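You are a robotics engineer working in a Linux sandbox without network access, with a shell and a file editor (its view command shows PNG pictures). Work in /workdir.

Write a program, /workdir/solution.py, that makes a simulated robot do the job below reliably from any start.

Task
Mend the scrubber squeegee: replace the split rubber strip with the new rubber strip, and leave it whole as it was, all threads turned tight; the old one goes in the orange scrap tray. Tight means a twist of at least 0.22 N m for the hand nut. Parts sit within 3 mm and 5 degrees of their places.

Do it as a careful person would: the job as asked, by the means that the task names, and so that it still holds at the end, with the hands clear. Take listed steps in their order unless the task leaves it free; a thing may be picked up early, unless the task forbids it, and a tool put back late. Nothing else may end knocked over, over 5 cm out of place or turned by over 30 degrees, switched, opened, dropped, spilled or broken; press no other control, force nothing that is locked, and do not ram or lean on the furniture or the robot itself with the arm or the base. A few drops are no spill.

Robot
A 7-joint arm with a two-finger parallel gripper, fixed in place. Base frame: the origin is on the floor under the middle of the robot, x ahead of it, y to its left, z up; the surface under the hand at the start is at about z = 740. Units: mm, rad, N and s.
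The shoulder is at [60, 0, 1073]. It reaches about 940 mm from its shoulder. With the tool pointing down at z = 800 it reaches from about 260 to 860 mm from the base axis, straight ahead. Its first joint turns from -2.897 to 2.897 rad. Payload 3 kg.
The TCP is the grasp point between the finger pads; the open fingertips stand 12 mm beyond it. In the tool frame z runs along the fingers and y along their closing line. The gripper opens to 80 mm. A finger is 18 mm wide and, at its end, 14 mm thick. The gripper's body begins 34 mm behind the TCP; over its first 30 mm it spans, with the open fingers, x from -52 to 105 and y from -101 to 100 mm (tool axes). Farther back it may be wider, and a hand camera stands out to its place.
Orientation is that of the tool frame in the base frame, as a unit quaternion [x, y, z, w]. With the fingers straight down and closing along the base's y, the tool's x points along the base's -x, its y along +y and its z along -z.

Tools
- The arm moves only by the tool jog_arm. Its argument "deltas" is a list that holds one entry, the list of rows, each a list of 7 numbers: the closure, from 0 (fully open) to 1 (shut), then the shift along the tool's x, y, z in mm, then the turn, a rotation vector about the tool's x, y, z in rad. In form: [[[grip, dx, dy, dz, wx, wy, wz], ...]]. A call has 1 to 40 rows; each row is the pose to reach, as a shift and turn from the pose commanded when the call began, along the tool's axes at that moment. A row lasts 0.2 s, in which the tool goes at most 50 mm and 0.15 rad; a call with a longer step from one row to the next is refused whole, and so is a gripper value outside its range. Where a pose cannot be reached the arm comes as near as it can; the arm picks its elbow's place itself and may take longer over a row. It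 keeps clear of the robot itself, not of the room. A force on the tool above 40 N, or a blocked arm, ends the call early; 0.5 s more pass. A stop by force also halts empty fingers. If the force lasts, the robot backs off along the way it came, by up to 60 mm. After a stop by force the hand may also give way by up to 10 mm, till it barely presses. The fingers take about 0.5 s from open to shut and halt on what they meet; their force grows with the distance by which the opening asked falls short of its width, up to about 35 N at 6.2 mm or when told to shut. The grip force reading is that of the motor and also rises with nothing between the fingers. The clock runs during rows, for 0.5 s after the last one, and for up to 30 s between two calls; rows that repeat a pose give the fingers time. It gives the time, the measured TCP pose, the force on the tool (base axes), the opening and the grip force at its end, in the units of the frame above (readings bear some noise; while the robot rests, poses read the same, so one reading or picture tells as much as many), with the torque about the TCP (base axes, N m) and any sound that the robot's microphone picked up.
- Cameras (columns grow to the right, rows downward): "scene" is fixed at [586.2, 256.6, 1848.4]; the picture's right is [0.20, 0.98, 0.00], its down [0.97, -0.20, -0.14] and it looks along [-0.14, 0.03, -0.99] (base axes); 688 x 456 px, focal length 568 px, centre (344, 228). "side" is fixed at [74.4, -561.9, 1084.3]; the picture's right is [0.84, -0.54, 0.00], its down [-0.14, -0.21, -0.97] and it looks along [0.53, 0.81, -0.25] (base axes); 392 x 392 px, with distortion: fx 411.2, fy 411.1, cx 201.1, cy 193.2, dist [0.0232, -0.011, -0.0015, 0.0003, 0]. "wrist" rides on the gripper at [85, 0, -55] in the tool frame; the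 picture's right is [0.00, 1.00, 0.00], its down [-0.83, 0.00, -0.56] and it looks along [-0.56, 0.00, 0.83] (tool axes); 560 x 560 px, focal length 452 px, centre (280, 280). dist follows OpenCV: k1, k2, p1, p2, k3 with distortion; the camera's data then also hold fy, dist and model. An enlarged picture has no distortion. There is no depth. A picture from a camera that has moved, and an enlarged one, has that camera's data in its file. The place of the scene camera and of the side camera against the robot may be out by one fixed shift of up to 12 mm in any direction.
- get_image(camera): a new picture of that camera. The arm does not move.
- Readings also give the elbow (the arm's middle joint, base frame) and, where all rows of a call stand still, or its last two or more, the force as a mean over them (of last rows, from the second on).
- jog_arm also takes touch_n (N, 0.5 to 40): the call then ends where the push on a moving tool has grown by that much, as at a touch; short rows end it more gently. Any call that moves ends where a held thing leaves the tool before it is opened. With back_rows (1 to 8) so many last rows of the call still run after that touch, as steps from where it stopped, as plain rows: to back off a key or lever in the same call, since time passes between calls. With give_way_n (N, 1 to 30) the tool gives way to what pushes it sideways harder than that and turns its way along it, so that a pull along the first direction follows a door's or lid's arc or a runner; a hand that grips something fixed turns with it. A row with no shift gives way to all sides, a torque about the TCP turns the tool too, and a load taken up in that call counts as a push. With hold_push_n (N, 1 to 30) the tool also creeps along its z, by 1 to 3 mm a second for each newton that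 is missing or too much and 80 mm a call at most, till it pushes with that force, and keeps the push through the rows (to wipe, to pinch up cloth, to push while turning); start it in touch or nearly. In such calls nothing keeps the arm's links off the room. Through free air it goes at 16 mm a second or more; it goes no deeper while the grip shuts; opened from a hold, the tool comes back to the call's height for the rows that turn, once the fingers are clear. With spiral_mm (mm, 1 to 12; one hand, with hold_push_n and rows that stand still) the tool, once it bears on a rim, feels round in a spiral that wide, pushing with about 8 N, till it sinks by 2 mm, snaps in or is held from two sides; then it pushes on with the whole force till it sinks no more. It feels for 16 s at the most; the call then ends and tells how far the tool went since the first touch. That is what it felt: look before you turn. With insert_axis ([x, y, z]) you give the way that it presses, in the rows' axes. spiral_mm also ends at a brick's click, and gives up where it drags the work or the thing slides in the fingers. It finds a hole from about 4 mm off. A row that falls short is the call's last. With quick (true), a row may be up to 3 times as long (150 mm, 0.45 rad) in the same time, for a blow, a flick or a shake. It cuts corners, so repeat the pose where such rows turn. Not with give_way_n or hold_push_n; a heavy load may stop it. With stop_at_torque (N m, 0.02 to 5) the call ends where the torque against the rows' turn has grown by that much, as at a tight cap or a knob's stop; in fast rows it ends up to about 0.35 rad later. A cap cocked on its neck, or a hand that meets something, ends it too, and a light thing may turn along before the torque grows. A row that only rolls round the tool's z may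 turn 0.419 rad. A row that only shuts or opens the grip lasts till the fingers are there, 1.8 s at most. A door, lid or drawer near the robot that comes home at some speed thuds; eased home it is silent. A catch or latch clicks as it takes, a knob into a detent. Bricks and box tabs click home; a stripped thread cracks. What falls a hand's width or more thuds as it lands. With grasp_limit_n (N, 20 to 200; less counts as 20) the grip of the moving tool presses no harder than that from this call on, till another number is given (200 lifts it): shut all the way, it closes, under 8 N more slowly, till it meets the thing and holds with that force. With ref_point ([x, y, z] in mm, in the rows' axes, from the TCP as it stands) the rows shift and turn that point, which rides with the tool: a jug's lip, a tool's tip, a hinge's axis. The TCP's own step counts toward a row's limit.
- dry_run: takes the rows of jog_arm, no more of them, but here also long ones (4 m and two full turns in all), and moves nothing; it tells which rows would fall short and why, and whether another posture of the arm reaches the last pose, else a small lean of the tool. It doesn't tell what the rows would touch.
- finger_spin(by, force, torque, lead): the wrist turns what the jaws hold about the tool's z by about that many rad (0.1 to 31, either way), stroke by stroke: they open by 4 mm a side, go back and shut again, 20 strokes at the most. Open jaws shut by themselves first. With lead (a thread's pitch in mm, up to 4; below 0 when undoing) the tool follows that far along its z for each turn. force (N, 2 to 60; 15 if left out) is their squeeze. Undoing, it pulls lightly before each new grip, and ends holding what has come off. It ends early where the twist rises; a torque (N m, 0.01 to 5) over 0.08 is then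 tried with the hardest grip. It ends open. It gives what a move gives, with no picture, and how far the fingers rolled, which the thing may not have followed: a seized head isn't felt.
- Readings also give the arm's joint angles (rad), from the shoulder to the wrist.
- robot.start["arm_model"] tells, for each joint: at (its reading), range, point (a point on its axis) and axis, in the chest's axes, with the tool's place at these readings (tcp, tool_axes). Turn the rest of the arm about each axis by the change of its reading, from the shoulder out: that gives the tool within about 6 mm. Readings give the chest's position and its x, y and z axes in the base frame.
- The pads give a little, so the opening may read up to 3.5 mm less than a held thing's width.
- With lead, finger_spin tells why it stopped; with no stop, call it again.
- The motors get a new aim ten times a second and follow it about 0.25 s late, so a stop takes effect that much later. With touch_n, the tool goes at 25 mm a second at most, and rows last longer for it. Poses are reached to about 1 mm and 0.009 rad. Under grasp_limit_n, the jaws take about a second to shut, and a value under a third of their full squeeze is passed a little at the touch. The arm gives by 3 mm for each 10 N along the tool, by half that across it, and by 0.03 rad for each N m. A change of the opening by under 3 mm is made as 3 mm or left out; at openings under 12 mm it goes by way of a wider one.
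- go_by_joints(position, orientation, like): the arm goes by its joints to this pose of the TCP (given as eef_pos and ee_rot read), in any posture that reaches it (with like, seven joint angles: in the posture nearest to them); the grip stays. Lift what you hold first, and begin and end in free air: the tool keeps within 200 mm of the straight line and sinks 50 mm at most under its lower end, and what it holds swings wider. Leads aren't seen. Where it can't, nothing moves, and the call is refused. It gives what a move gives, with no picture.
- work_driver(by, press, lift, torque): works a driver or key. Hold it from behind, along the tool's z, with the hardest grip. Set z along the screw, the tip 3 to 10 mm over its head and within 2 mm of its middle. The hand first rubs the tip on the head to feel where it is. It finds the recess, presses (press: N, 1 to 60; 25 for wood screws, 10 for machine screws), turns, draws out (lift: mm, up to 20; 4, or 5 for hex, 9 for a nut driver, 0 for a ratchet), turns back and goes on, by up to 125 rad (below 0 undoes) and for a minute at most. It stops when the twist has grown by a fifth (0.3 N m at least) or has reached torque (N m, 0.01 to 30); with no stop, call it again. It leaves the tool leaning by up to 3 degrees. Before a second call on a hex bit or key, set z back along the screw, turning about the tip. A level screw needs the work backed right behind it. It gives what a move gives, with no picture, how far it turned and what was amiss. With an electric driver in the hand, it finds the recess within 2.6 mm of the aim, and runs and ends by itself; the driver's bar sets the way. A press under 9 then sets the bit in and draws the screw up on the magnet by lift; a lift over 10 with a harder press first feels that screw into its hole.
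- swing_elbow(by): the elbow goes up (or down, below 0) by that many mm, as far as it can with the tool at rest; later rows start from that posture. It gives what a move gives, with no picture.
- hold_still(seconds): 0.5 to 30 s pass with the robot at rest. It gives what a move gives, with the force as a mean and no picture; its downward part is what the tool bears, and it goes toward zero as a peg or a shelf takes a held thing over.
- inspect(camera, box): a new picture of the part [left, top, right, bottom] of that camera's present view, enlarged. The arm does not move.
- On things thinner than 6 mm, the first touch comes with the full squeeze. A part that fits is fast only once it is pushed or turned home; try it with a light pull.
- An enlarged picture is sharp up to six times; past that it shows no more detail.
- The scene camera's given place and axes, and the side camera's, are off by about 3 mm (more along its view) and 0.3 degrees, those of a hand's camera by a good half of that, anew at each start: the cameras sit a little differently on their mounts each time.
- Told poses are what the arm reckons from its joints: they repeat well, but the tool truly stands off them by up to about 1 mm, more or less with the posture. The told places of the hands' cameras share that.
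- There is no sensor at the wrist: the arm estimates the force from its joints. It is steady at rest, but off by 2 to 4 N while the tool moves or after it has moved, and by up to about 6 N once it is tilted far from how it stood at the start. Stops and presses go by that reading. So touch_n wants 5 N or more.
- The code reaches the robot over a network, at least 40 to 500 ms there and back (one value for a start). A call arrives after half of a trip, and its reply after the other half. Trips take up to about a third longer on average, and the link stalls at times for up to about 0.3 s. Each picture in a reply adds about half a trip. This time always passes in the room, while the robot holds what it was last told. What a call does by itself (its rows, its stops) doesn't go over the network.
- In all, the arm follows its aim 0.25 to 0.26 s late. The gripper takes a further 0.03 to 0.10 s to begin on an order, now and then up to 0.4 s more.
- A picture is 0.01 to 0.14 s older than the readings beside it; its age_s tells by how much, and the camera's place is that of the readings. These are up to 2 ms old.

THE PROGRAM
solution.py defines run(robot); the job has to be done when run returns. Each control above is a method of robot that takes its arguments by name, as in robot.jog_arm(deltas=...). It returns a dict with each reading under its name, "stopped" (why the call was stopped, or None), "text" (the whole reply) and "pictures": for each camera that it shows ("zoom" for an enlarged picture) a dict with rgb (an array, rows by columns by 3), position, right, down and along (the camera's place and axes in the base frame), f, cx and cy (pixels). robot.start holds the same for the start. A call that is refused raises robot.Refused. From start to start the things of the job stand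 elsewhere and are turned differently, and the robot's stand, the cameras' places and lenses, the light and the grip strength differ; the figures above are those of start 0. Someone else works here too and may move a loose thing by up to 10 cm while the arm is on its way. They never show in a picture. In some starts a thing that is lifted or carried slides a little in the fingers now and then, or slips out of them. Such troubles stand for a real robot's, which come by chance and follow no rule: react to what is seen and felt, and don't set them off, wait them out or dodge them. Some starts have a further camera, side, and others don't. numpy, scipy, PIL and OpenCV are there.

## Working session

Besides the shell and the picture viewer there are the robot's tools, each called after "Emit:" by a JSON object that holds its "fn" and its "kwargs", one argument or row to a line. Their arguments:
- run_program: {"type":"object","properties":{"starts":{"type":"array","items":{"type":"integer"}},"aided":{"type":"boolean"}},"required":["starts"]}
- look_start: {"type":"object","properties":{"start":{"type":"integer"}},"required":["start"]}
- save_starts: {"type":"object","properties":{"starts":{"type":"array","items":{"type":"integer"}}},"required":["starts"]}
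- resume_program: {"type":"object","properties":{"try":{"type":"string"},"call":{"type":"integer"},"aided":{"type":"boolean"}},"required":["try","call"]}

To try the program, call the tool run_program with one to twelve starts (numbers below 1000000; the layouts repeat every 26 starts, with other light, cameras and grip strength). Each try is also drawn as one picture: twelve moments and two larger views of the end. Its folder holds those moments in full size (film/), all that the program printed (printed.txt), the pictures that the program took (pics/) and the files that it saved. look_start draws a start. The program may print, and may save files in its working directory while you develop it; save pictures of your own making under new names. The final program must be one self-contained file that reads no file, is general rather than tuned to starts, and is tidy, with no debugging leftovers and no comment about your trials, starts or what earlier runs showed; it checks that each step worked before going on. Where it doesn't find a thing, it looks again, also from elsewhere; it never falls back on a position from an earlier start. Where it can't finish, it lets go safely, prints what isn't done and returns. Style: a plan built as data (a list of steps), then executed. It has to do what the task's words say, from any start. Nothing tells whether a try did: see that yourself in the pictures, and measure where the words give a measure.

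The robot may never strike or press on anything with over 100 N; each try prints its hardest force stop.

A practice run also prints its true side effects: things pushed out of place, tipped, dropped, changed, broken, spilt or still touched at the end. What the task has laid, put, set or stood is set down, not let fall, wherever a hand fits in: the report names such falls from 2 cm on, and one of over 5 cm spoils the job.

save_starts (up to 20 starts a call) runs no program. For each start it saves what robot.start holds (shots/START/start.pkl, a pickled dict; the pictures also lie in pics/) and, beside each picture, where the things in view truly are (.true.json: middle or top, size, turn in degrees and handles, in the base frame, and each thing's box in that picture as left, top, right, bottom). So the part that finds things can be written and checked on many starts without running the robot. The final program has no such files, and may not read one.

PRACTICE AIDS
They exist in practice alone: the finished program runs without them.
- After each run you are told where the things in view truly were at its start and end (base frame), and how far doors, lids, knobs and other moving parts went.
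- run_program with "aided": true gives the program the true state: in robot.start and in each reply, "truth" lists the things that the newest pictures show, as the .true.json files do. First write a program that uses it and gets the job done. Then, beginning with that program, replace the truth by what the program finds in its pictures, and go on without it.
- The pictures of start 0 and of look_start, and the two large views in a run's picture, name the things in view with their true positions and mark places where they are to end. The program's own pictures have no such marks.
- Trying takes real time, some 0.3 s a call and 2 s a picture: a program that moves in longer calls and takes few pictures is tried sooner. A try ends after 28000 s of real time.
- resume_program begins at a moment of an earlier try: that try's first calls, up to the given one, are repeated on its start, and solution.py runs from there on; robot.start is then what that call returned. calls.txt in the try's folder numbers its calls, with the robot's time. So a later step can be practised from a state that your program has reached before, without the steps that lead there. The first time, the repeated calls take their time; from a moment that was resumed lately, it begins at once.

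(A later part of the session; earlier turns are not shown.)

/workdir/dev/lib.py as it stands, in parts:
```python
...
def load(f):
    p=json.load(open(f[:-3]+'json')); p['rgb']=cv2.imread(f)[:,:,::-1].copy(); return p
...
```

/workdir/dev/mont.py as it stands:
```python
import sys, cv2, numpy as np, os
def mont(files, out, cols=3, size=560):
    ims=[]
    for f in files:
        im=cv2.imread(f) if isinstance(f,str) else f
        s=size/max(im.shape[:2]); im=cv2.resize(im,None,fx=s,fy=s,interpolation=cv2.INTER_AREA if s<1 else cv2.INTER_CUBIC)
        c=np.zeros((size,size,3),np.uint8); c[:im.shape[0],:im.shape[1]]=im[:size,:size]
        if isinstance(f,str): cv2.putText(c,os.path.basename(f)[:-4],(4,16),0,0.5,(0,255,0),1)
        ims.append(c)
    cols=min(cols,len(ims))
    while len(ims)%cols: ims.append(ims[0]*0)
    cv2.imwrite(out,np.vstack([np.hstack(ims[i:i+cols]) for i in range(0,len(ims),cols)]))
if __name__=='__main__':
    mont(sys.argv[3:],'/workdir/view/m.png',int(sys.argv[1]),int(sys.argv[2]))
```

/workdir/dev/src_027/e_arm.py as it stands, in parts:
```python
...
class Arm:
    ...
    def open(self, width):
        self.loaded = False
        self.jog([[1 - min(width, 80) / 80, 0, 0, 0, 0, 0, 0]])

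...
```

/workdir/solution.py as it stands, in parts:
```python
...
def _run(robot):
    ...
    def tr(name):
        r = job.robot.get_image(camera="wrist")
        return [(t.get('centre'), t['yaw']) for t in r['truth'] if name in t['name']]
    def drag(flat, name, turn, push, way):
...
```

```bash
cd /workdir; cat src/b_see.py src/c_fit.py
```

```text
# ---------------------------------------------------------------- pictures

CAMERA_AT = np.array([85.0, 0.0, -55.0])
CAMERA_AXES = np.array([[0.0, -125.0, -85.0], [1.0, 0.0, 0.0], [0.0, -85.0, 125.0]]) / [1, *[np.hypot(85, 125)] * 2]
FINGER_ROW = 0.72


class View:
    """A picture and its camera, corrected by a shift and a turn in the camera's own axes."""

    def __init__(self, picture, correction=np.zeros(6), on_hand=False):
        told = Rotation.from_matrix(np.column_stack([picture[k] for k in ("right", "down", "along")])).as_matrix()
        self.picture, self.on_hand = picture, on_hand
        self.rgb = picture["rgb"].astype(np.float32)
        self.at = np.array(picture["position"]) + told @ correction[:3]
        self.axes = told @ Rotation.from_rotvec(correction[3:]).as_matrix()
        self.f, self.centre = picture["f"], np.array([picture["cx"], picture["cy"]]) - 0.5
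        self.tool_axes = told @ CAMERA_AXES.T
        self.tool_at = np.array(picture["position"]) - self.tool_axes @ CAMERA_AT

    def project(self, points):
        q = (points - self.at) @ self.axes
        return self.centre + self.f * q[..., :2] / q[..., 2:]

    def rays(self, pixels):
        return np.insert((pixels - self.centre) / self.f, 2, 1.0, axis=-1) @ self.axes.T

    def on_plane(self, pixels, z):
        rays = self.rays(pixels)
        return self.at + rays * (z - self.at[2]) / rays[..., 2:]

    def from_above(self, layer, pose, half, cell):
        """A layer of the picture laid on the level plane through a pose; columns run along u, rows along v."""
        u, v = axes(pose.yaw)
        basis = np.column_stack([cell * u, cell * v, pose.at - half * cell * (u + v) - self.at])
        lens = np.array([[self.f, 0, self.centre[0]], [0, self.f, self.centre[1]], [0, 0, 1]])
        return cv2.warpPerspective(layer, lens @ self.axes.T @ basis, (2 * half + 1,) * 2,
                                   flags=cv2.INTER_LINEAR | cv2.WARP_INVERSE_MAP)

    def colours(self):
        """The class of each pixel: the palette's nearest in log(red / green) and log(green / blue), the table being grey."""
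        r, g, b = np.moveaxis(np.log(cv2.GaussianBlur(self.rgb, (0, 0), 0.8) + 4), -1, 0)
        chroma, light = np.stack([r - g, g - b], -1), (r + g + b) / 3
        off_centre = np.linalg.norm(np.moveaxis(np.indices(light.shape)[::-1], 0, -1) - self.centre, axis=-1) / self.f
        grey = (chroma[..., 0] < 0.32) & (chroma[..., 1] < 0.36) & (self.on_hand | (off_centre < 0.25))
        chroma -= np.median(chroma[grey], axis=0)
        nearest = np.linalg.norm(chroma[..., None, :] - np.array(list(PALETTE), np.float32), axis=-1).argmin(-1)
        classes = np.array(list(PALETTE.values()))[nearest]
        classes[(classes == GREY) & (light < np.percentile(light[grey], 70) - 0.65)] = DARK
        return classes

    def open_pixels(self):
        """1 where the fingers cannot be in the way."""
        mask = np.ones(self.rgb.shape[:2], np.float32)
        if self.on_hand:
            mask[int(FINGER_ROW * len(mask)):] = 0
        return mask

    def shadow(self, outlines):
        """1 where the picture shows what lies inside any of these outlines."""
        mask = np.zeros(self.rgb.shape[:2], np.float32)
        for points in outlines:
            ahead = points + np.maximum(5 - (points - self.at) @ self.axes[:, 2:], 0) * self.axes[:, 2]
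            cv2.fillConvexPoly(mask, cv2.convexHull(np.rint(self.project(ahead)).astype(np.int32)), 1)
        return mask


def outline(colours, z, u, v0, v1, rim=10.0, blur=0.0):
    """Patches for a rectangle of some colours with other colours all round it, beyond a blur along its sides."""
    return [Patch(colours, 1, z, -u, u, v0, v1),
            Patch(colours, -1, z, -u, u, v0 - blur - rim, v0 - blur), Patch(colours, -1, z, -u, u, v1 + blur, v1 + blur + rim),
            Patch(colours, -1, z, -u - 2 * rim, -u, v0, v1), Patch(colours, -1, z, u, u + 2 * rim, v0, v1)]


def model_of(thing, top):
    """A loose thing with its top at some height. The bar's flanks and shadows round it are as dark as its top."""
    u, front, back = extent(thing)
    if thing is BAR:
        return outline(thing.colours, top, u, front, back, rim=6.0, blur=5.0)
    return outline(thing.colours, top - 6 if thing in NUTS else top, u, front, back, min((back - front) / 2, 20))


def squeegee_model(layers):
    """The squeegee with these flat parts on its studs, from the bottom up."""
    hose = [Patch((DARK,), 1, 758, -12, 12, 22, 56)]
    if not layers:
        lip, before, _, *ends = outline((DARK,), 748, 158, -32, -18)
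        return hose + [lip, before, *ends, Patch((DARK,), -1, BEAM_Z, -155, 155, -12, 2)]
    strip, top = layers[0], layers[0].seat + layers[0].thick
    if len(layers) == 1:
        return hose + model_of(strip, top)
    return (hose + outline(strip.colours, top, HALF_LENGTH, strip.front, BAR.front)
            + [Patch((DARK, YELLOW), 1, top + BAR.thick, -HALF_LENGTH, HALF_LENGTH, BAR.front, BAR.back)])


def locate(view, model, near, reach, swing, hidden=None, avoid=()):
    """Where a model of coloured patches fits a view best, and how well (1 at best).

    The search goes up to reach from the place of near and up to swing from its yaw.
    """
    classes, seen = view.colours(), view.open_pixels() * (1 if hidden is None else 1 - hidden)
    votes = {p.colours: np.where(np.isin(classes, p.colours), seen, -seen) for p in model}
    size = max(max(np.abs(p[3:])) for p in model)

    def sums(layers, pose, n, cell):
        pad = int(size / cell) + 2
        tables = {key: cv2.integral(view.from_above(layers[key[0]], Pose(level(pose.at, key[1]), pose.yaw), n + pad, cell))
                  for key in {(p.colours, p.z) for p in model}}
        for p in model:
            u0, u1, v0, v1 = (slice(k, k + 2 * n + 1) for k in np.floor(np.array(p[3:]) / cell + pad + 1).astype(int))
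            table = tables[p.colours, p.z]
            yield p.sign, cell ** 2 * (table[v1, u1] - table[v0, u1] - table[v1, u0] + table[v0, u0])

    def search(near, reach, swing, cell, step):
        n, turns, found = int(reach / cell), int(swing / step), []
        grid = cell * np.arange(-n, n + 1)
        for yaw in near.yaw + step * np.arange(-turns, turns + 1):
            score = sum(sign * total for sign, total in sums(votes, Pose(near.at, yaw), n, cell))
            u, v = axes(yaw)
            for point in avoid:
                score[np.hypot(grid - (point - near.at) @ u, grid[:, None] - (point - near.at) @ v) < 25] = -np.inf
            row, column = np.unravel_index(score.argmax(), score.shape)
            found.append((score.max(), Pose(near.at + grid[column] * u + grid[row] * v, yaw)))
        return max(found, key=lambda entry: entry[0])

    _, pose = search(near, reach, swing, 4.0, 0.05)
    score, pose = search(pose, 10, min(swing, 0.05), 1.0, 0.006)
    visible = sum(total.item() for _, total in sums(dict.fromkeys(votes, seen), pose, 0, 1.0))
    area = sum((p.u1 - p.u0) * (p.v1 - p.v0) for p in model)
    return pose, score / max(visible, min(0.9 * area, 5000 if view.on_hand else np.inf))


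# ---------------------------------------------------------------- close measurements

def sample(image, pixels):
    grid = pixels.reshape(-1, pixels.shape[-2], 2).astype(np.float32)
    values = cv2.remap(image, grid[..., 0], grid[..., 1], cv2.INTER_LINEAR)
    return values.reshape(pixels.shape[:-1] + image.shape[2:])


def arc(centre, radius, count=40, towards=0.0, span=2 * np.pi):
    """Points and tangents of a level arc."""
    outward, tangents = axes(towards + span * ((np.arange(count) + 0.5) / count - 0.5))
    return centre + radius * outward, tangents


def match(view, curves, reach, ways=np.eye(3)[:2], calm=None):
    """The shift, along two ways, that lays curves on the edges of a view and calm points off them; None if none does."""
    points, tangents = (np.vstack(part) for part in zip(*curves))
    along = view.project(points + 0.01 * tangents) - view.project(points)
    along /= np.linalg.norm(along, axis=1, keepdims=True)
    scale = view.f / np.linalg.norm(points.mean(0) - view.at)

    def search(start, step, n, calm=None):
        soft = cv2.GaussianBlur(np.sqrt(view.rgb), (0, 0), max(0.8, 0.7 * step * scale))
        slopes = [cv2.Scharr(soft, -1, *order, scale=1 / 32) for order in ((1, 0), (0, 1))]
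        shifts = start + step * np.mgrid[-n:n + 1, -n:n + 1].reshape(2, -1).T @ ways
        gx, gy = (sample(slope, view.project(points + shifts[:, None])) for slope in slopes)
        across = np.linalg.norm(gx * along[:, 1:] - gy * along[:, :1], axis=-1)
        lengthwise = np.linalg.norm(gx * along[:, :1] + gy * along[:, 1:], axis=-1)
        edges, unrest = np.sqrt(np.maximum(across - lengthwise, 0)).mean(1), 0.0
        if calm is not None:
            unrest = sample(np.linalg.norm(np.dstack(slopes), axis=-1) ** 0.5, view.project(calm + shifts[:, None])).mean(1)
        best = np.argmax(edges - 1.2 * unrest)
        return shifts[best], edges[best], np.median(edges)

    shift, strength, usual = search(np.zeros(3), 0.3, int(reach / 0.3), calm)
    match.last = (strength, strength / max(usual, 1e-6))  # DEV
    return search(shift, 0.04, 10)[0] if strength > max(0.3, usual * (3.5 if calm is None else 2.0)) else None


def see_nut(view, guess, reach=6.0, ways=np.eye(3)[:2]):
    """The middle of a nut's top, from the rings of its insert."""
    shift = match(view, [arc(guess, 4.75), arc(guess, 3.3)], reach, ways)
    if shift is None:
        raise Unseen("the nut is not where it should be")
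    return guess + shift


def blob_near(view, mask, near, reach, least, most):
    """Hull and place of the blob of a mask that is nearest to a point, among those of some area in square mm."""
    contours, _ = cv2.findContours(cv2.morphologyEx(mask.astype(np.uint8), cv2.MORPH_OPEN, disc(7)), cv2.RETR_EXTERNAL, cv2.CHAIN_APPROX_SIMPLE)
    cell, best = (np.linalg.norm(near - view.at) / view.f) ** 2, (None, None)
    for contour in contours:
        if least < cv2.contourArea(contour) * cell < most:
            hull = cv2.fillConvexPoly(np.zeros(mask.shape, np.uint8), cv2.convexHull(contour), 1)
            place = view.on_plane(np.argwhere(hull).mean(0)[::-1], near[2])
            if gap(place, near) < reach:
                reach, best = gap(place, near), (hull, place)
    return best


def see_knob(view, near):
    """Points on the rays to the middle of a nut that may lie anyhow, and to the mouth of its hole."""
    knob, centre = blob_near(view, (view.colours() == YELLOW) * view.open_pixels(), near, 70, 400, 3500)
    if knob is None:
        raise Unseen("the nut is not where it fell")
    red = view.rgb[..., 0]
    hole, mouth = blob_near(view, knob & (red < 0.6 * np.median(red[knob > 0])), centre, 12, 8, 90)
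    return centre, centre if hole is None else mouth


def see_stud(view, guess, foot_z, reach=12.0):
    """The middle of a stud's top, from its outline between its tip and its foot, which has no edges just outside."""
    away, length = bearing(guess - view.at), guess[2] - foot_z
    depths = np.arange(1.5, length, 0.8)[:, None]

    def contour(radius, face):
        flanks = [(guess + side * axes(away)[1] - depths * Z, np.tile(Z, (len(depths), 1))) for side in (-radius, radius)]
        return flanks + [face, arc(guess - Z, radius, 30, away, np.pi), arc(guess - length * Z, radius, 20, away + np.pi, np.pi)]

    calm = np.vstack([points for points, _ in contour(4.1, arc(guess, 1.0, 30))])
    shift = match(view, contour(3.0, arc(guess, 2.0, 20)), reach, calm=calm)
    if shift is None:
        raise Unseen("the stud is not where it should be")
    return guess + shift


def cross_rays(sightings):
    """The point nearest to the rays of some (view, point) pairs."""
    rays = [(view.at, (point - view.at) / np.linalg.norm(point - view.at)) for view, point in sightings]
    normals = [np.eye(3) - np.outer(ray, ray) for _, ray in rays]
    return np.linalg.solve(sum(normals), sum(n @ start for n, (start, _) in zip(normals, rays)))


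def long_edges(view, flat, origin, turn, slack):
    """Side and pixel of the first clear edge on each way outward from a flat part's middle line."""
    stations = np.arange(-150.0, 151.0, 2.0)
    stations = stations[np.abs(np.abs(stations) - STUD_U) > 8, None, None, None] + np.linspace(-1, 1, 9)[:, None, None]
    soft, free = cv2.GaussianBlur(np.sqrt(view.rgb), (0, 0), 0.8), view.open_pixels()

    def profiles(across):
        pixels = view.project(origin + stations * turn[:, 0] + np.outer(across, turn[:, 1]))
        pixels = pixels[(sample(free, pixels) > 0.99).all((1, 2))]
        if not len(pixels):
            raise Unseen(f"the {flat.name} is out of sight")
        return pixels.mean(1), np.linalg.norm(gaussian_filter1d(sample(soft, pixels).mean(1), 1.5, axis=1, order=1), axis=-1)

    found, grain = [], np.median(profiles(np.arange(-4.0, 4.0, 0.1))[1])
    for side, edge in ((-1, flat.front + flat.worn), (1, flat.back)):
        for line, slope in zip(*profiles(edge + side * np.arange(-slack, slack, 0.1))):
            inner, least = slope[1:-1], max(0.01, 4 * grain, 0.35 * slope.max())
            peaks = np.flatnonzero((inner >= slope[:-2]) & (inner > slope[2:]) & (inner > least))
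            if len(peaks):
                found.append((side, *line[peaks[0] + 1]))
    return np.array(found).reshape(-1, 3)


def see_edges(view, flat, origin, turn, slack=5.0):
    """Place and axes of a flat part from its two long edges, which leave open where it is lengthwise."""
    yaw, pitch = bearing(turn[:, 0]), -np.arcsin(turn[2, 0])
    for room in (slack, 3.0, 2.0):
        edges = long_edges(view, flat, origin, frame(yaw, pitch), room)
        sides, rays = edges[:, 0], view.rays(edges[:, 1:])
        wanted = np.where(sides < 0, flat.front + flat.worn, flat.back)

        def moved(x):
            return origin + x[0] * axes(yaw)[1] + x[1] * Z, yaw + x[2] / 100, pitch + x[3] / 100

        def misfit(x):
            at, *angles = moved(x)
            eye, sight = (view.at - at) @ frame(*angles), rays @ frame(*angles)
            depth = np.where((eye[1] - wanted) * sides > 0, -flat.thick, 0)
            return np.r_[eye[1] + sight[:, 1] * (depth - eye[2]) / sight[:, 2] - wanted, 0.01 * x]

        x = least_squares(misfit, np.zeros(4), loss="soft_l1", f_scale=0.2).x
        x = least_squares(misfit, x, loss="cauchy", f_scale=0.1).x
        close = np.abs(misfit(x)[:-4]) < 0.35
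        origin, yaw, pitch = moved(x)
    see_edges.last = [(close[sides == side].sum(), (sides == side).sum()) for side in (-1, 1)]  # DEV
    if min(close[sides == side].sum() for side in (-1, 1)) < 10:
        raise Unseen(f"the edges of the {flat.name} are not where they should be")
    return origin, frame(yaw, pitch)


def see_hole(view, flat, origin, turn):
    """The place of a flat part, set right lengthwise by the hole at its leading end."""
    hole = origin + STUD_U * turn[:, 0]
    lower_rim = arc(hole - flat.thick * Z, HOLE_RADIUS, 12, bearing(hole - view.at), 2.0)
    shift = match(view, [arc(hole, HOLE_RADIUS), lower_rim], 12.0, turn.T[:2])
    if shift is None or abs(shift @ turn[:, 1]) > 1.2:
        raise Unseen(f"the hole of the {flat.name} is not where it should be")
    return origin + (shift @ turn[:, 0]) * turn[:, 0]


def fit_mount(sightings, nuts):
    """The hand camera's correction and the nuts' places, from (picture, pixel, nut) sightings."""
    units = np.array([2.0, 2.0, 2.0, 0.003, 0.003, 0.003])

    def misfit(x):
        tops = x[6:].reshape(-1, 3)
        misses = [(View(picture, x[:6] * units).on_plane(pixel, tops[k, 2]) - tops[k])[:2] for picture, pixel, k in sightings]
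        return np.r_[np.ravel(misses) / 0.15, x[:6], tops[:, 2] - NUT_SEAT_Z]

    fit = least_squares(misfit, np.r_[np.zeros(6), np.ravel(nuts)])
    if np.abs(fit.fun[:2 * len(sightings)]).max() * 0.15 > 0.7:
        raise Unseen("the looks at the nuts do not agree")
    return fit.x[:6] * units, fit.x[6:].reshape(-1, 3)
```

```bash
cd /workdir; sed -i "s/return \[(t.get('centre'), t\['yaw'\]) for t in r\['truth'\] if name in t\['name'\]\]/return str([(t.get('centre'), t['yaw'], t.get('tilt')) for t in r['truth'] if name in t['name']])/" solution.py; grep -n "return str" solution.py; cat dev/lg.sh; cat dev/from.sh; cp solution.py dev/exp_drag.py
```

```text
1387:    return str(a)
1454:        return str([(t.get('centre'), t['yaw'], t.get('tilt')) for t in r['truth'] if name in t['name']])
#!/bin/bash
grep -v ' survey ' /workdir/runs/$1/log.txt | sed 's/<run_path>.Trouble: //; s/  */ /g' | cut -c1-${2:-190}
#!/bin/bash
# log from the n-th INJECT/slip on: from.sh run nth lines width
n=$(grep -n 'INJECT\|held thing left' /workdir/runs/$1/log.txt | grep STOP | sed -n "${2:-1}p" | cut -d: -f1)
tail -n +$((n-1)) /workdir/runs/$1/log.txt | grep -v ' survey \| unseen \|elbow' | sed 's/<run_path>.[A-Za-z]*: //; s/  */ /g; s/; the commanded pose is now the measured one//; s/ (the readings are from after the stop)//; s/carry_out //; s/ match \[.*//' | cut -c1-${4:-150} | head -${3:-30}
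```

Emit:
{"fn": "run_program", "kwargs": {
  "starts": [0],
  "aided": true
}}

```text
start 0: the program ran to its end; ended at 497 s after 253 calls; force stops 2, the hardest at 40 N; side effects: none; picture: runs/034_start0/film.png
truly, at the start (base frame, mm): scrubber squeegee middle [533.0, 234.0, 771.0], turned -86.0 degrees; new rubber strip middle [486.0, 626.0, 756.0], turned -177.0 degrees; clamp bar middle [519.0, 233.0, 786.0], turned -86.0 degrees; hand nut middle [512.0, 332.0, 799.0], turned -86.0 degrees; hand nut middle [526.0, 133.0, 799.0], turned -86.0 degrees; split rubber strip middle [511.0, 232.0, 778.0], turned -86.0 degrees; orange scrap tray top [524.0, -58.0, 744.0], turned -96.0 degrees
truly, at the end (base frame, mm): scrubber squeegee middle [533.0, 236.0, 771.0], turned -86.0 degrees; new rubber strip middle [461.0, 499.0, 742.0], turned -6.0 degrees; clamp bar middle [413.0, 244.0, 745.0], turned -85.0 degrees; hand nut middle [442.0, 444.0, 748.0], turned 98.0 degrees; hand nut middle [359.0, 113.0, 748.0], turned 162.0 degrees; split rubber strip middle [512.0, 235.0, 778.0], turned -86.0 degrees; orange scrap tray top [524.0, -58.0, 744.0], turned -96.0 degrees; strip rest middle [486.0, 628.0, 747.0], turned -177.0 degrees; squeegee leaflet middle [763.0, 353.0, 873.0], turned -94.0 degrees
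```

```bash
cd /workdir; dev/lg.sh 034_start0 260 | tail -32
```

```text
[187 p40] dragged 0 10 [24.95 1.59 0. ] [25.04 2.23 12.27] [-2.9 -1.2 7.5] [([413.0, 245.0, 745.0], -85.0, 0)]
[196 p42] near new strip [487.7 619.84 759. ] -176.63 0.99
[196 p42] grip cost 0.00
[199 p43] flat [487.15 619.04 759.34] [-176.43 -0.03] [48 48 48 48]
[199 p43] grip cost 0.00
[204 p43] T in hand new rubber strip [-39.19 0.27 0.98 0. ]
[205 p44] held new strip [-39.32 -7.74 -1.51] [-0.06 0.04 0.2 ]
[205 p44] park [499.6 510.99 755. ] -6.45 397.95
[209 p45] held new strip [-39.36 -7.76 -1.47] [-0.09 0.04 0.19]
[211 p45] set down short 9.23
[213 p45] T new rubber strip [461. 515. 742. -6. 0.]
[217 p46] near new strip [462.23 521.76 745. ] -6.11 0.98
[217 p46] grip cost 0.00
[220 p47] flat [462.14 523.03 745.34] [-6.14 -0.21] [53 53 53 53]
[224 p48] touch [-0.24 0.13 11.96] [([461.0, 515.0, 742.0], -6.0, 0)]
[225 p48] T new rubber strip [460. 497. 742. -5. 0.]
[226 p49] dragged 0 5 [ -2.68 -24.86 -0. ] [ -2.34 -24.27 12.06] [-1.4 0.6 4.1] [([460.0, 497.0, 742.0], -5.0, 0)]
[230 p50] near new strip [460.11 503.63 745.34] -5.11 0.98
[230 p50] grip cost 0.00
[233 p51] flat [461.17 504.89 745.71] [-5.31 -0.32] [53 53 53 53]
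[237 p52] touch [-0.17 -0.12 11.69] [([460.0, 497.0, 742.0], -5.0, 0)]
[238 p52] STOP stopped in row 9: the force on the tool passed its limit at 40 N (the readings are from after the stop); the commanded pose is now the measured one [461.1 509.5 757.2] [-2.2 -1.3 0.9]
[238 p52] T new rubber strip [462. 506. 742. -8. 0.]
[239 p53] dragged 0 10 [ 2.31 24.89 0. ] [ 0.63 12.08 11.49] [-2.2 -1.3 0.9] [([462.0, 506.0, 742.0], -8.0, 0)]
[243 p54] near new strip [463.59 512.1 745.71] -8.17 0.98
[243 p54] grip cost 0.00
[246 p55] flat [463.53 513.25 745.37] [-8.23 -0.26] [53 53 53 53]
[250 p56] touch [ 0.44 -0.23 11.93] [([462.0, 506.0, 742.0], -8.0, 0)]
[251 p56] STOP stopped in row 9: the force on the tool passed its limit at 40 N (the readings are from after the stop); the commanded pose is now the measured one [461.9 497.5 757.5] [-0.9 0.5 0.1]
[251 p56] T new rubber strip [461. 499. 742. -6. 0.]
[252 p57] dragged 0 16 [ -3.58 -24.74 -0. ] [-0.56 -8.33 12.13] [-0.9 0.5 0.1] [([461.0, 499.0, 742.0], -6.0, 0)]
[253 p57] END
```

```bash
cd /workdir; dev/lg.sh 034_start0 260 | grep -n 'touch\|dragged\|T clamp\|STOP'
```

```text
29:[161 p32] T clamp bar [411. 244. 745. -86. 0.]
33:[172 p35] touch [ 0.03 -0.17 12.28] [([411.0, 244.0, 745.0], -86.0, 0)]
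34:[173 p35] T clamp bar [388. 243. 745. -86. 0.]
35:[174 p36] dragged 0 5 [-24.94 -1.76 0. ] [-23.77 -1.37 12.48] [ 0.4 -0.1 5.4] [([388.0, 243.0, 745.0], -86.0, 0)]
39:[185 p39] touch [ 0.04 0.93 12.27] [([388.0, 243.0, 745.0], -86.0, 0)]
40:[186 p39] T clamp bar [413. 245. 745. -85. 0.]
41:[187 p40] dragged 0 10 [24.95 1.59 0. ] [25.04 2.23 12.27] [-2.9 -1.2 7.5] [([413.0, 245.0, 745.0], -85.0, 0)]
55:[224 p48] touch [-0.24 0.13 11.96] [([461.0, 515.0, 742.0], -6.0, 0)]
57:[226 p49] dragged 0 5 [ -2.68 -24.86 -0. ] [ -2.34 -24.27 12.06] [-1.4 0.6 4.1] [([460.0, 497.0, 742.0], -5.0, 0)]
61:[237 p52] touch [-0.17 -0.12 11.69] [([460.0, 497.0, 742.0], -5.0, 0)]
62:[238 p52] STOP stopped in row 9: the force on the tool passed its limit at 40 N (the readings are from after the stop); the commanded pose is now the measured one [461.1 509.5 757.2] [-2.2 -1.3 0.9]
64:[239 p53] dragged 0 10 [ 2.31 24.89 0. ] [ 0.63 12.08 11.49] [-2.2 -1.3 0.9] [([462.0, 506.0, 742.0], -8.0, 0)]
68:[250 p56] touch [ 0.44 -0.23 11.93] [([462.0, 506.0, 742.0], -8.0, 0)]
69:[251 p56] STOP stopped in row 9: the force on the tool passed its limit at 40 N (the readings are from after the stop); the commanded pose is now the measured one [461.9 497.5 757.5] [-0.9 0.5 0.1]
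71:[252 p57] dragged 0 16 [ -3.58 -24.74 -0. ] [-0.56 -8.33 12.13] [-0.9 0.5 0.1] [([461.0, 499.0, 742.0], -6.0, 0)]
```

```bash
cd /workdir; ls runs | tail -45 | tr '\n' ' '; python - <<'E'
import json,glob
f=sorted(glob.glob('shots/0/**/*scene*.true.json',recursive=True)); print(f)
for t in json.load(open(f[0])) if isinstance(json.load(open(f[0])),list) else json.load(open(f[0]))['things']: print(t)
E
cat dev/lib.py
```

```text
022_start14 022_start2 023_start10 023_start11 023_start12 023_start13 023_start14 023_start2 024_start11 024_start15 024_start16 024_start17 024_start18 024_start19 025_start17 026_start10 026_start15 026_start18 026_start19 026_start20 026_start21 026_start23 026_start5 027_start26 027_start27 027_start28 027_start29 027_start30 027_start31 027_start32 027_start33 027_start34 027_start35 027_start36 027_start37 032_start100 032_start105 032_start117 032_start129 032_start26 032_start27 032_start31 032_start34 033_start0 034_start0 ['shots/0/pics/000_scene.true.json']
{'name': 'scrubber squeegee', 'centre': [533.0, 234.0, 771.0], 'size': [320.0, 88.0, 62.0], 'yaw': -86.0, 'tilt': 0, 'foot_top_z': [740.0, 802.0], 'box': [246, 255, 408, 314]}
{'name': 'new rubber strip', 'centre': [486.0, 626.0, 756.0], 'size': [320.0, 45.0, 5.0], 'yaw': -177.0, 'tilt': 0, 'foot_top_z': [754.0, 759.0], 'box': [485, 135, 558, 298]}
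{'name': 'clamp bar', 'centre': [519.0, 233.0, 786.0], 'size': [320.0, 24.0, 10.0], 'yaw': -86.0, 'tilt': 0, 'foot_top_z': [781.0, 791.0], 'box': [240, 243, 409, 302]}
{'name': 'hand nut', 'centre': [512.0, 332.0, 799.0], 'size': [34.0, 34.0, 17.0], 'yaw': -86.0, 'tilt': 0, 'foot_top_z': [791.0, 808.0], 'box': [368, 248, 386, 266]}
{'name': 'hand nut', 'centre': [526.0, 133.0, 799.0], 'size': [34.0, 34.0, 17.0], 'yaw': -86.0, 'tilt': 0, 'foot_top_z': [791.0, 808.0], 'box': [262, 278, 281, 296]}
{'name': 'split rubber strip', 'centre': [511.0, 232.0, 778.0], 'size': [320.0, 45.0, 5.0], 'yaw': -86.0, 'tilt': 0, 'foot_top_z': [776.0, 781.0], 'box': [238, 234, 409, 304]}
{'name': 'orange scrap tray', 'top': [524.0, -58.0, 744.0], 'size': [102.0, 352.0], 'yaw': -96.0}
import json,glob,pickle,os,sys,time
os.chdir('/tmp')
exec(open('/workdir/solution.py').read())
sys.path.insert(0,'/workdir/dev')
from mont import mont
def rundir(r): return '/workdir/runs/%03d_start%d'%r
def mount_of(r):
    for l in open(rundir(r)+'/log.txt'):
        if ' mount ' in l: m=np.array(l.split('mount [')[1].split(']')[0].split(),float)/[1,1,1,1e3,1e3,1e3]
    return m
def pic(r,n,m=None):
    f=sorted((g for g in glob.glob(f'{rundir(r)}/pics/*.png') if not os.path.basename(g).startswith('000')),key=lambda g:int(os.path.basename(g).split('_')[0]))[n-1]; p=json.load(open(f[:-3]+'json')); p['rgb']=cv2.imread(f)[:,:,::-1].copy()
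    w='wrist' in f
    return View(p,(mount_of(r) if m is None else m) if w else np.zeros(6),w)
def zoom(V,P,pts=(),half=50,k=4):
    c=np.rint(V.project(P)).astype(int); im=cv2.warpAffine(V.rgb[:,:,::-1],np.array([[k,0,k*(half-c[0])],[0,k,k*(half-c[1])]],float),(2*half*k,)*2,flags=cv2.INTER_CUBIC)
    im=np.clip(im*1.3,0,255).astype(np.uint8)
    for q in pts: cv2.circle(im,tuple(np.rint((V.project(q)-c+half)*k).astype(int).tolist()),1,(0,255,0),-1)
    return im
def show(ims,cols=4,size=400): mont(ims,'/workdir/view/m.png',cols,size)
PAL=np.array([[128,128,128],[0,0,255],[0,255,255],[0,140,255],[40,80,130],[0,0,0]],np.uint8)
def load(f):
    p=json.load(open(f[:-3]+'json')); p['rgb']=cv2.imread(f)[:,:,::-1].copy(); return p
def shot(n):
    return pickle.load(open(f'/workdir/shots/{n}/start.pkl','rb')),json.load(open(f'/workdir/shots/{n}/pics/000_scene.true.json'))['things']
def bgr(V): return np.clip(V.rgb[:,:,::-1],0,255).astype(np.uint8).copy()
```

```bash
cd /workdir; dev/from.sh 032_start105 1 24 170; ls runs/032_start105/film; python - <<'E'
import cv2,numpy as np,glob
a=cv2.imread('runs/032_start105/pics/000_scene.png') 
fs=sorted(glob.glob('runs/032_start105/film/*'))
b=cv2.imread(fs[-1]); print(a.shape,b.shape,fs[-1])
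b=cv2.resize(b,(int(b.shape[1]*456/b.shape[0]),456))
cv2.imwrite('view/m.png',np.hstack([a,b]))
E
```

```text
[212 p43] held new strip [-39.46 -7.71 -0.98] [-0.08 0.36 0.17]
[216 p44] STOP INJECT [ 465.4 -194.9 829. ] [-1. 2.3 0.2]
[216 p44] T in hand new rubber strip [-81.21 0.75 82.66 0. ]
[216 p44] TROUBLE the part slipped out of the fingers < lay_on find_studs travel go jog
[217 p44] T new rubber strip [ 519. -133. 747. -131. 0.]
[225 p46] near new strip [ 524.81 -138.66 745. ] -131.16 0.94
[225 p46] rough [ 524.83 -138.68 752.84] [-130.97 -0.5 ] [74 74 73 74]
[225 p46] grip cost 0.00
[227 p47] flat [ 524.3 -138.72 750.8 ] [-130.91 -0.32] [62 72 72 72]
[229 p48] near new strip [ 524.3 -138.72 750.8 ] -130.91 0.97
[229 p48] rough [ 524.52 -138.91 752.54] [-130.99 -0.36] [79 89 89 89]
[229 p48] grip cost 0.00
[231 p49] flat [ 524.57 -138.56 750.75] [-130.93 -0.34] [62 71 71 71]
[231 p49] grip cost 346.04
[237 p49] T in hand new rubber strip [59.25 1.13 6.5 1. ]
[238 p50] park [694.76 59.19 755. ] -40.97 367.33
[241 p50] STOP stopped in row 2: the force on the tool passed its limit at 40 N [694.9 59.2 809.9] [-0.3 0.1 -1.3]
[241 p50] TROUBLE stopped in row 2: the force on the tool passed its limit at 40 N < lay_on park set_down travel go jog
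[243 p50] STOP INJECT [696.1 48.4 839.9] [ 0. 1.3 -0.3]
[243 p50] KEY heard thud
[243 p50] T in hand new rubber strip [ 46.02 -24.16 97.9 0. ]
[244 p50] T new rubber strip [743. 26. 742. -41. 0.]
[252 p51] STOP stopped in row 8: the force on the tool passed its limit at 40 N [771.2 -16.6 910.5] [-0.1 2.2 -0.1]
[252 p51] TROUBLE stopped in row 8: the force on the tool passed its limit at 40 N < lay_on find_flat look_from travel go jog
00_0s.png
01_31s.png
02_63s.png
03_88s.png
04_130s.png
05_188s.png
06_269s.png
07_343s.png
08_451s.png
09_505s.png
10_555s.png
11_597s.png
(456, 688, 3) (400, 640, 3) runs/032_start105/film/11_597s.png
```

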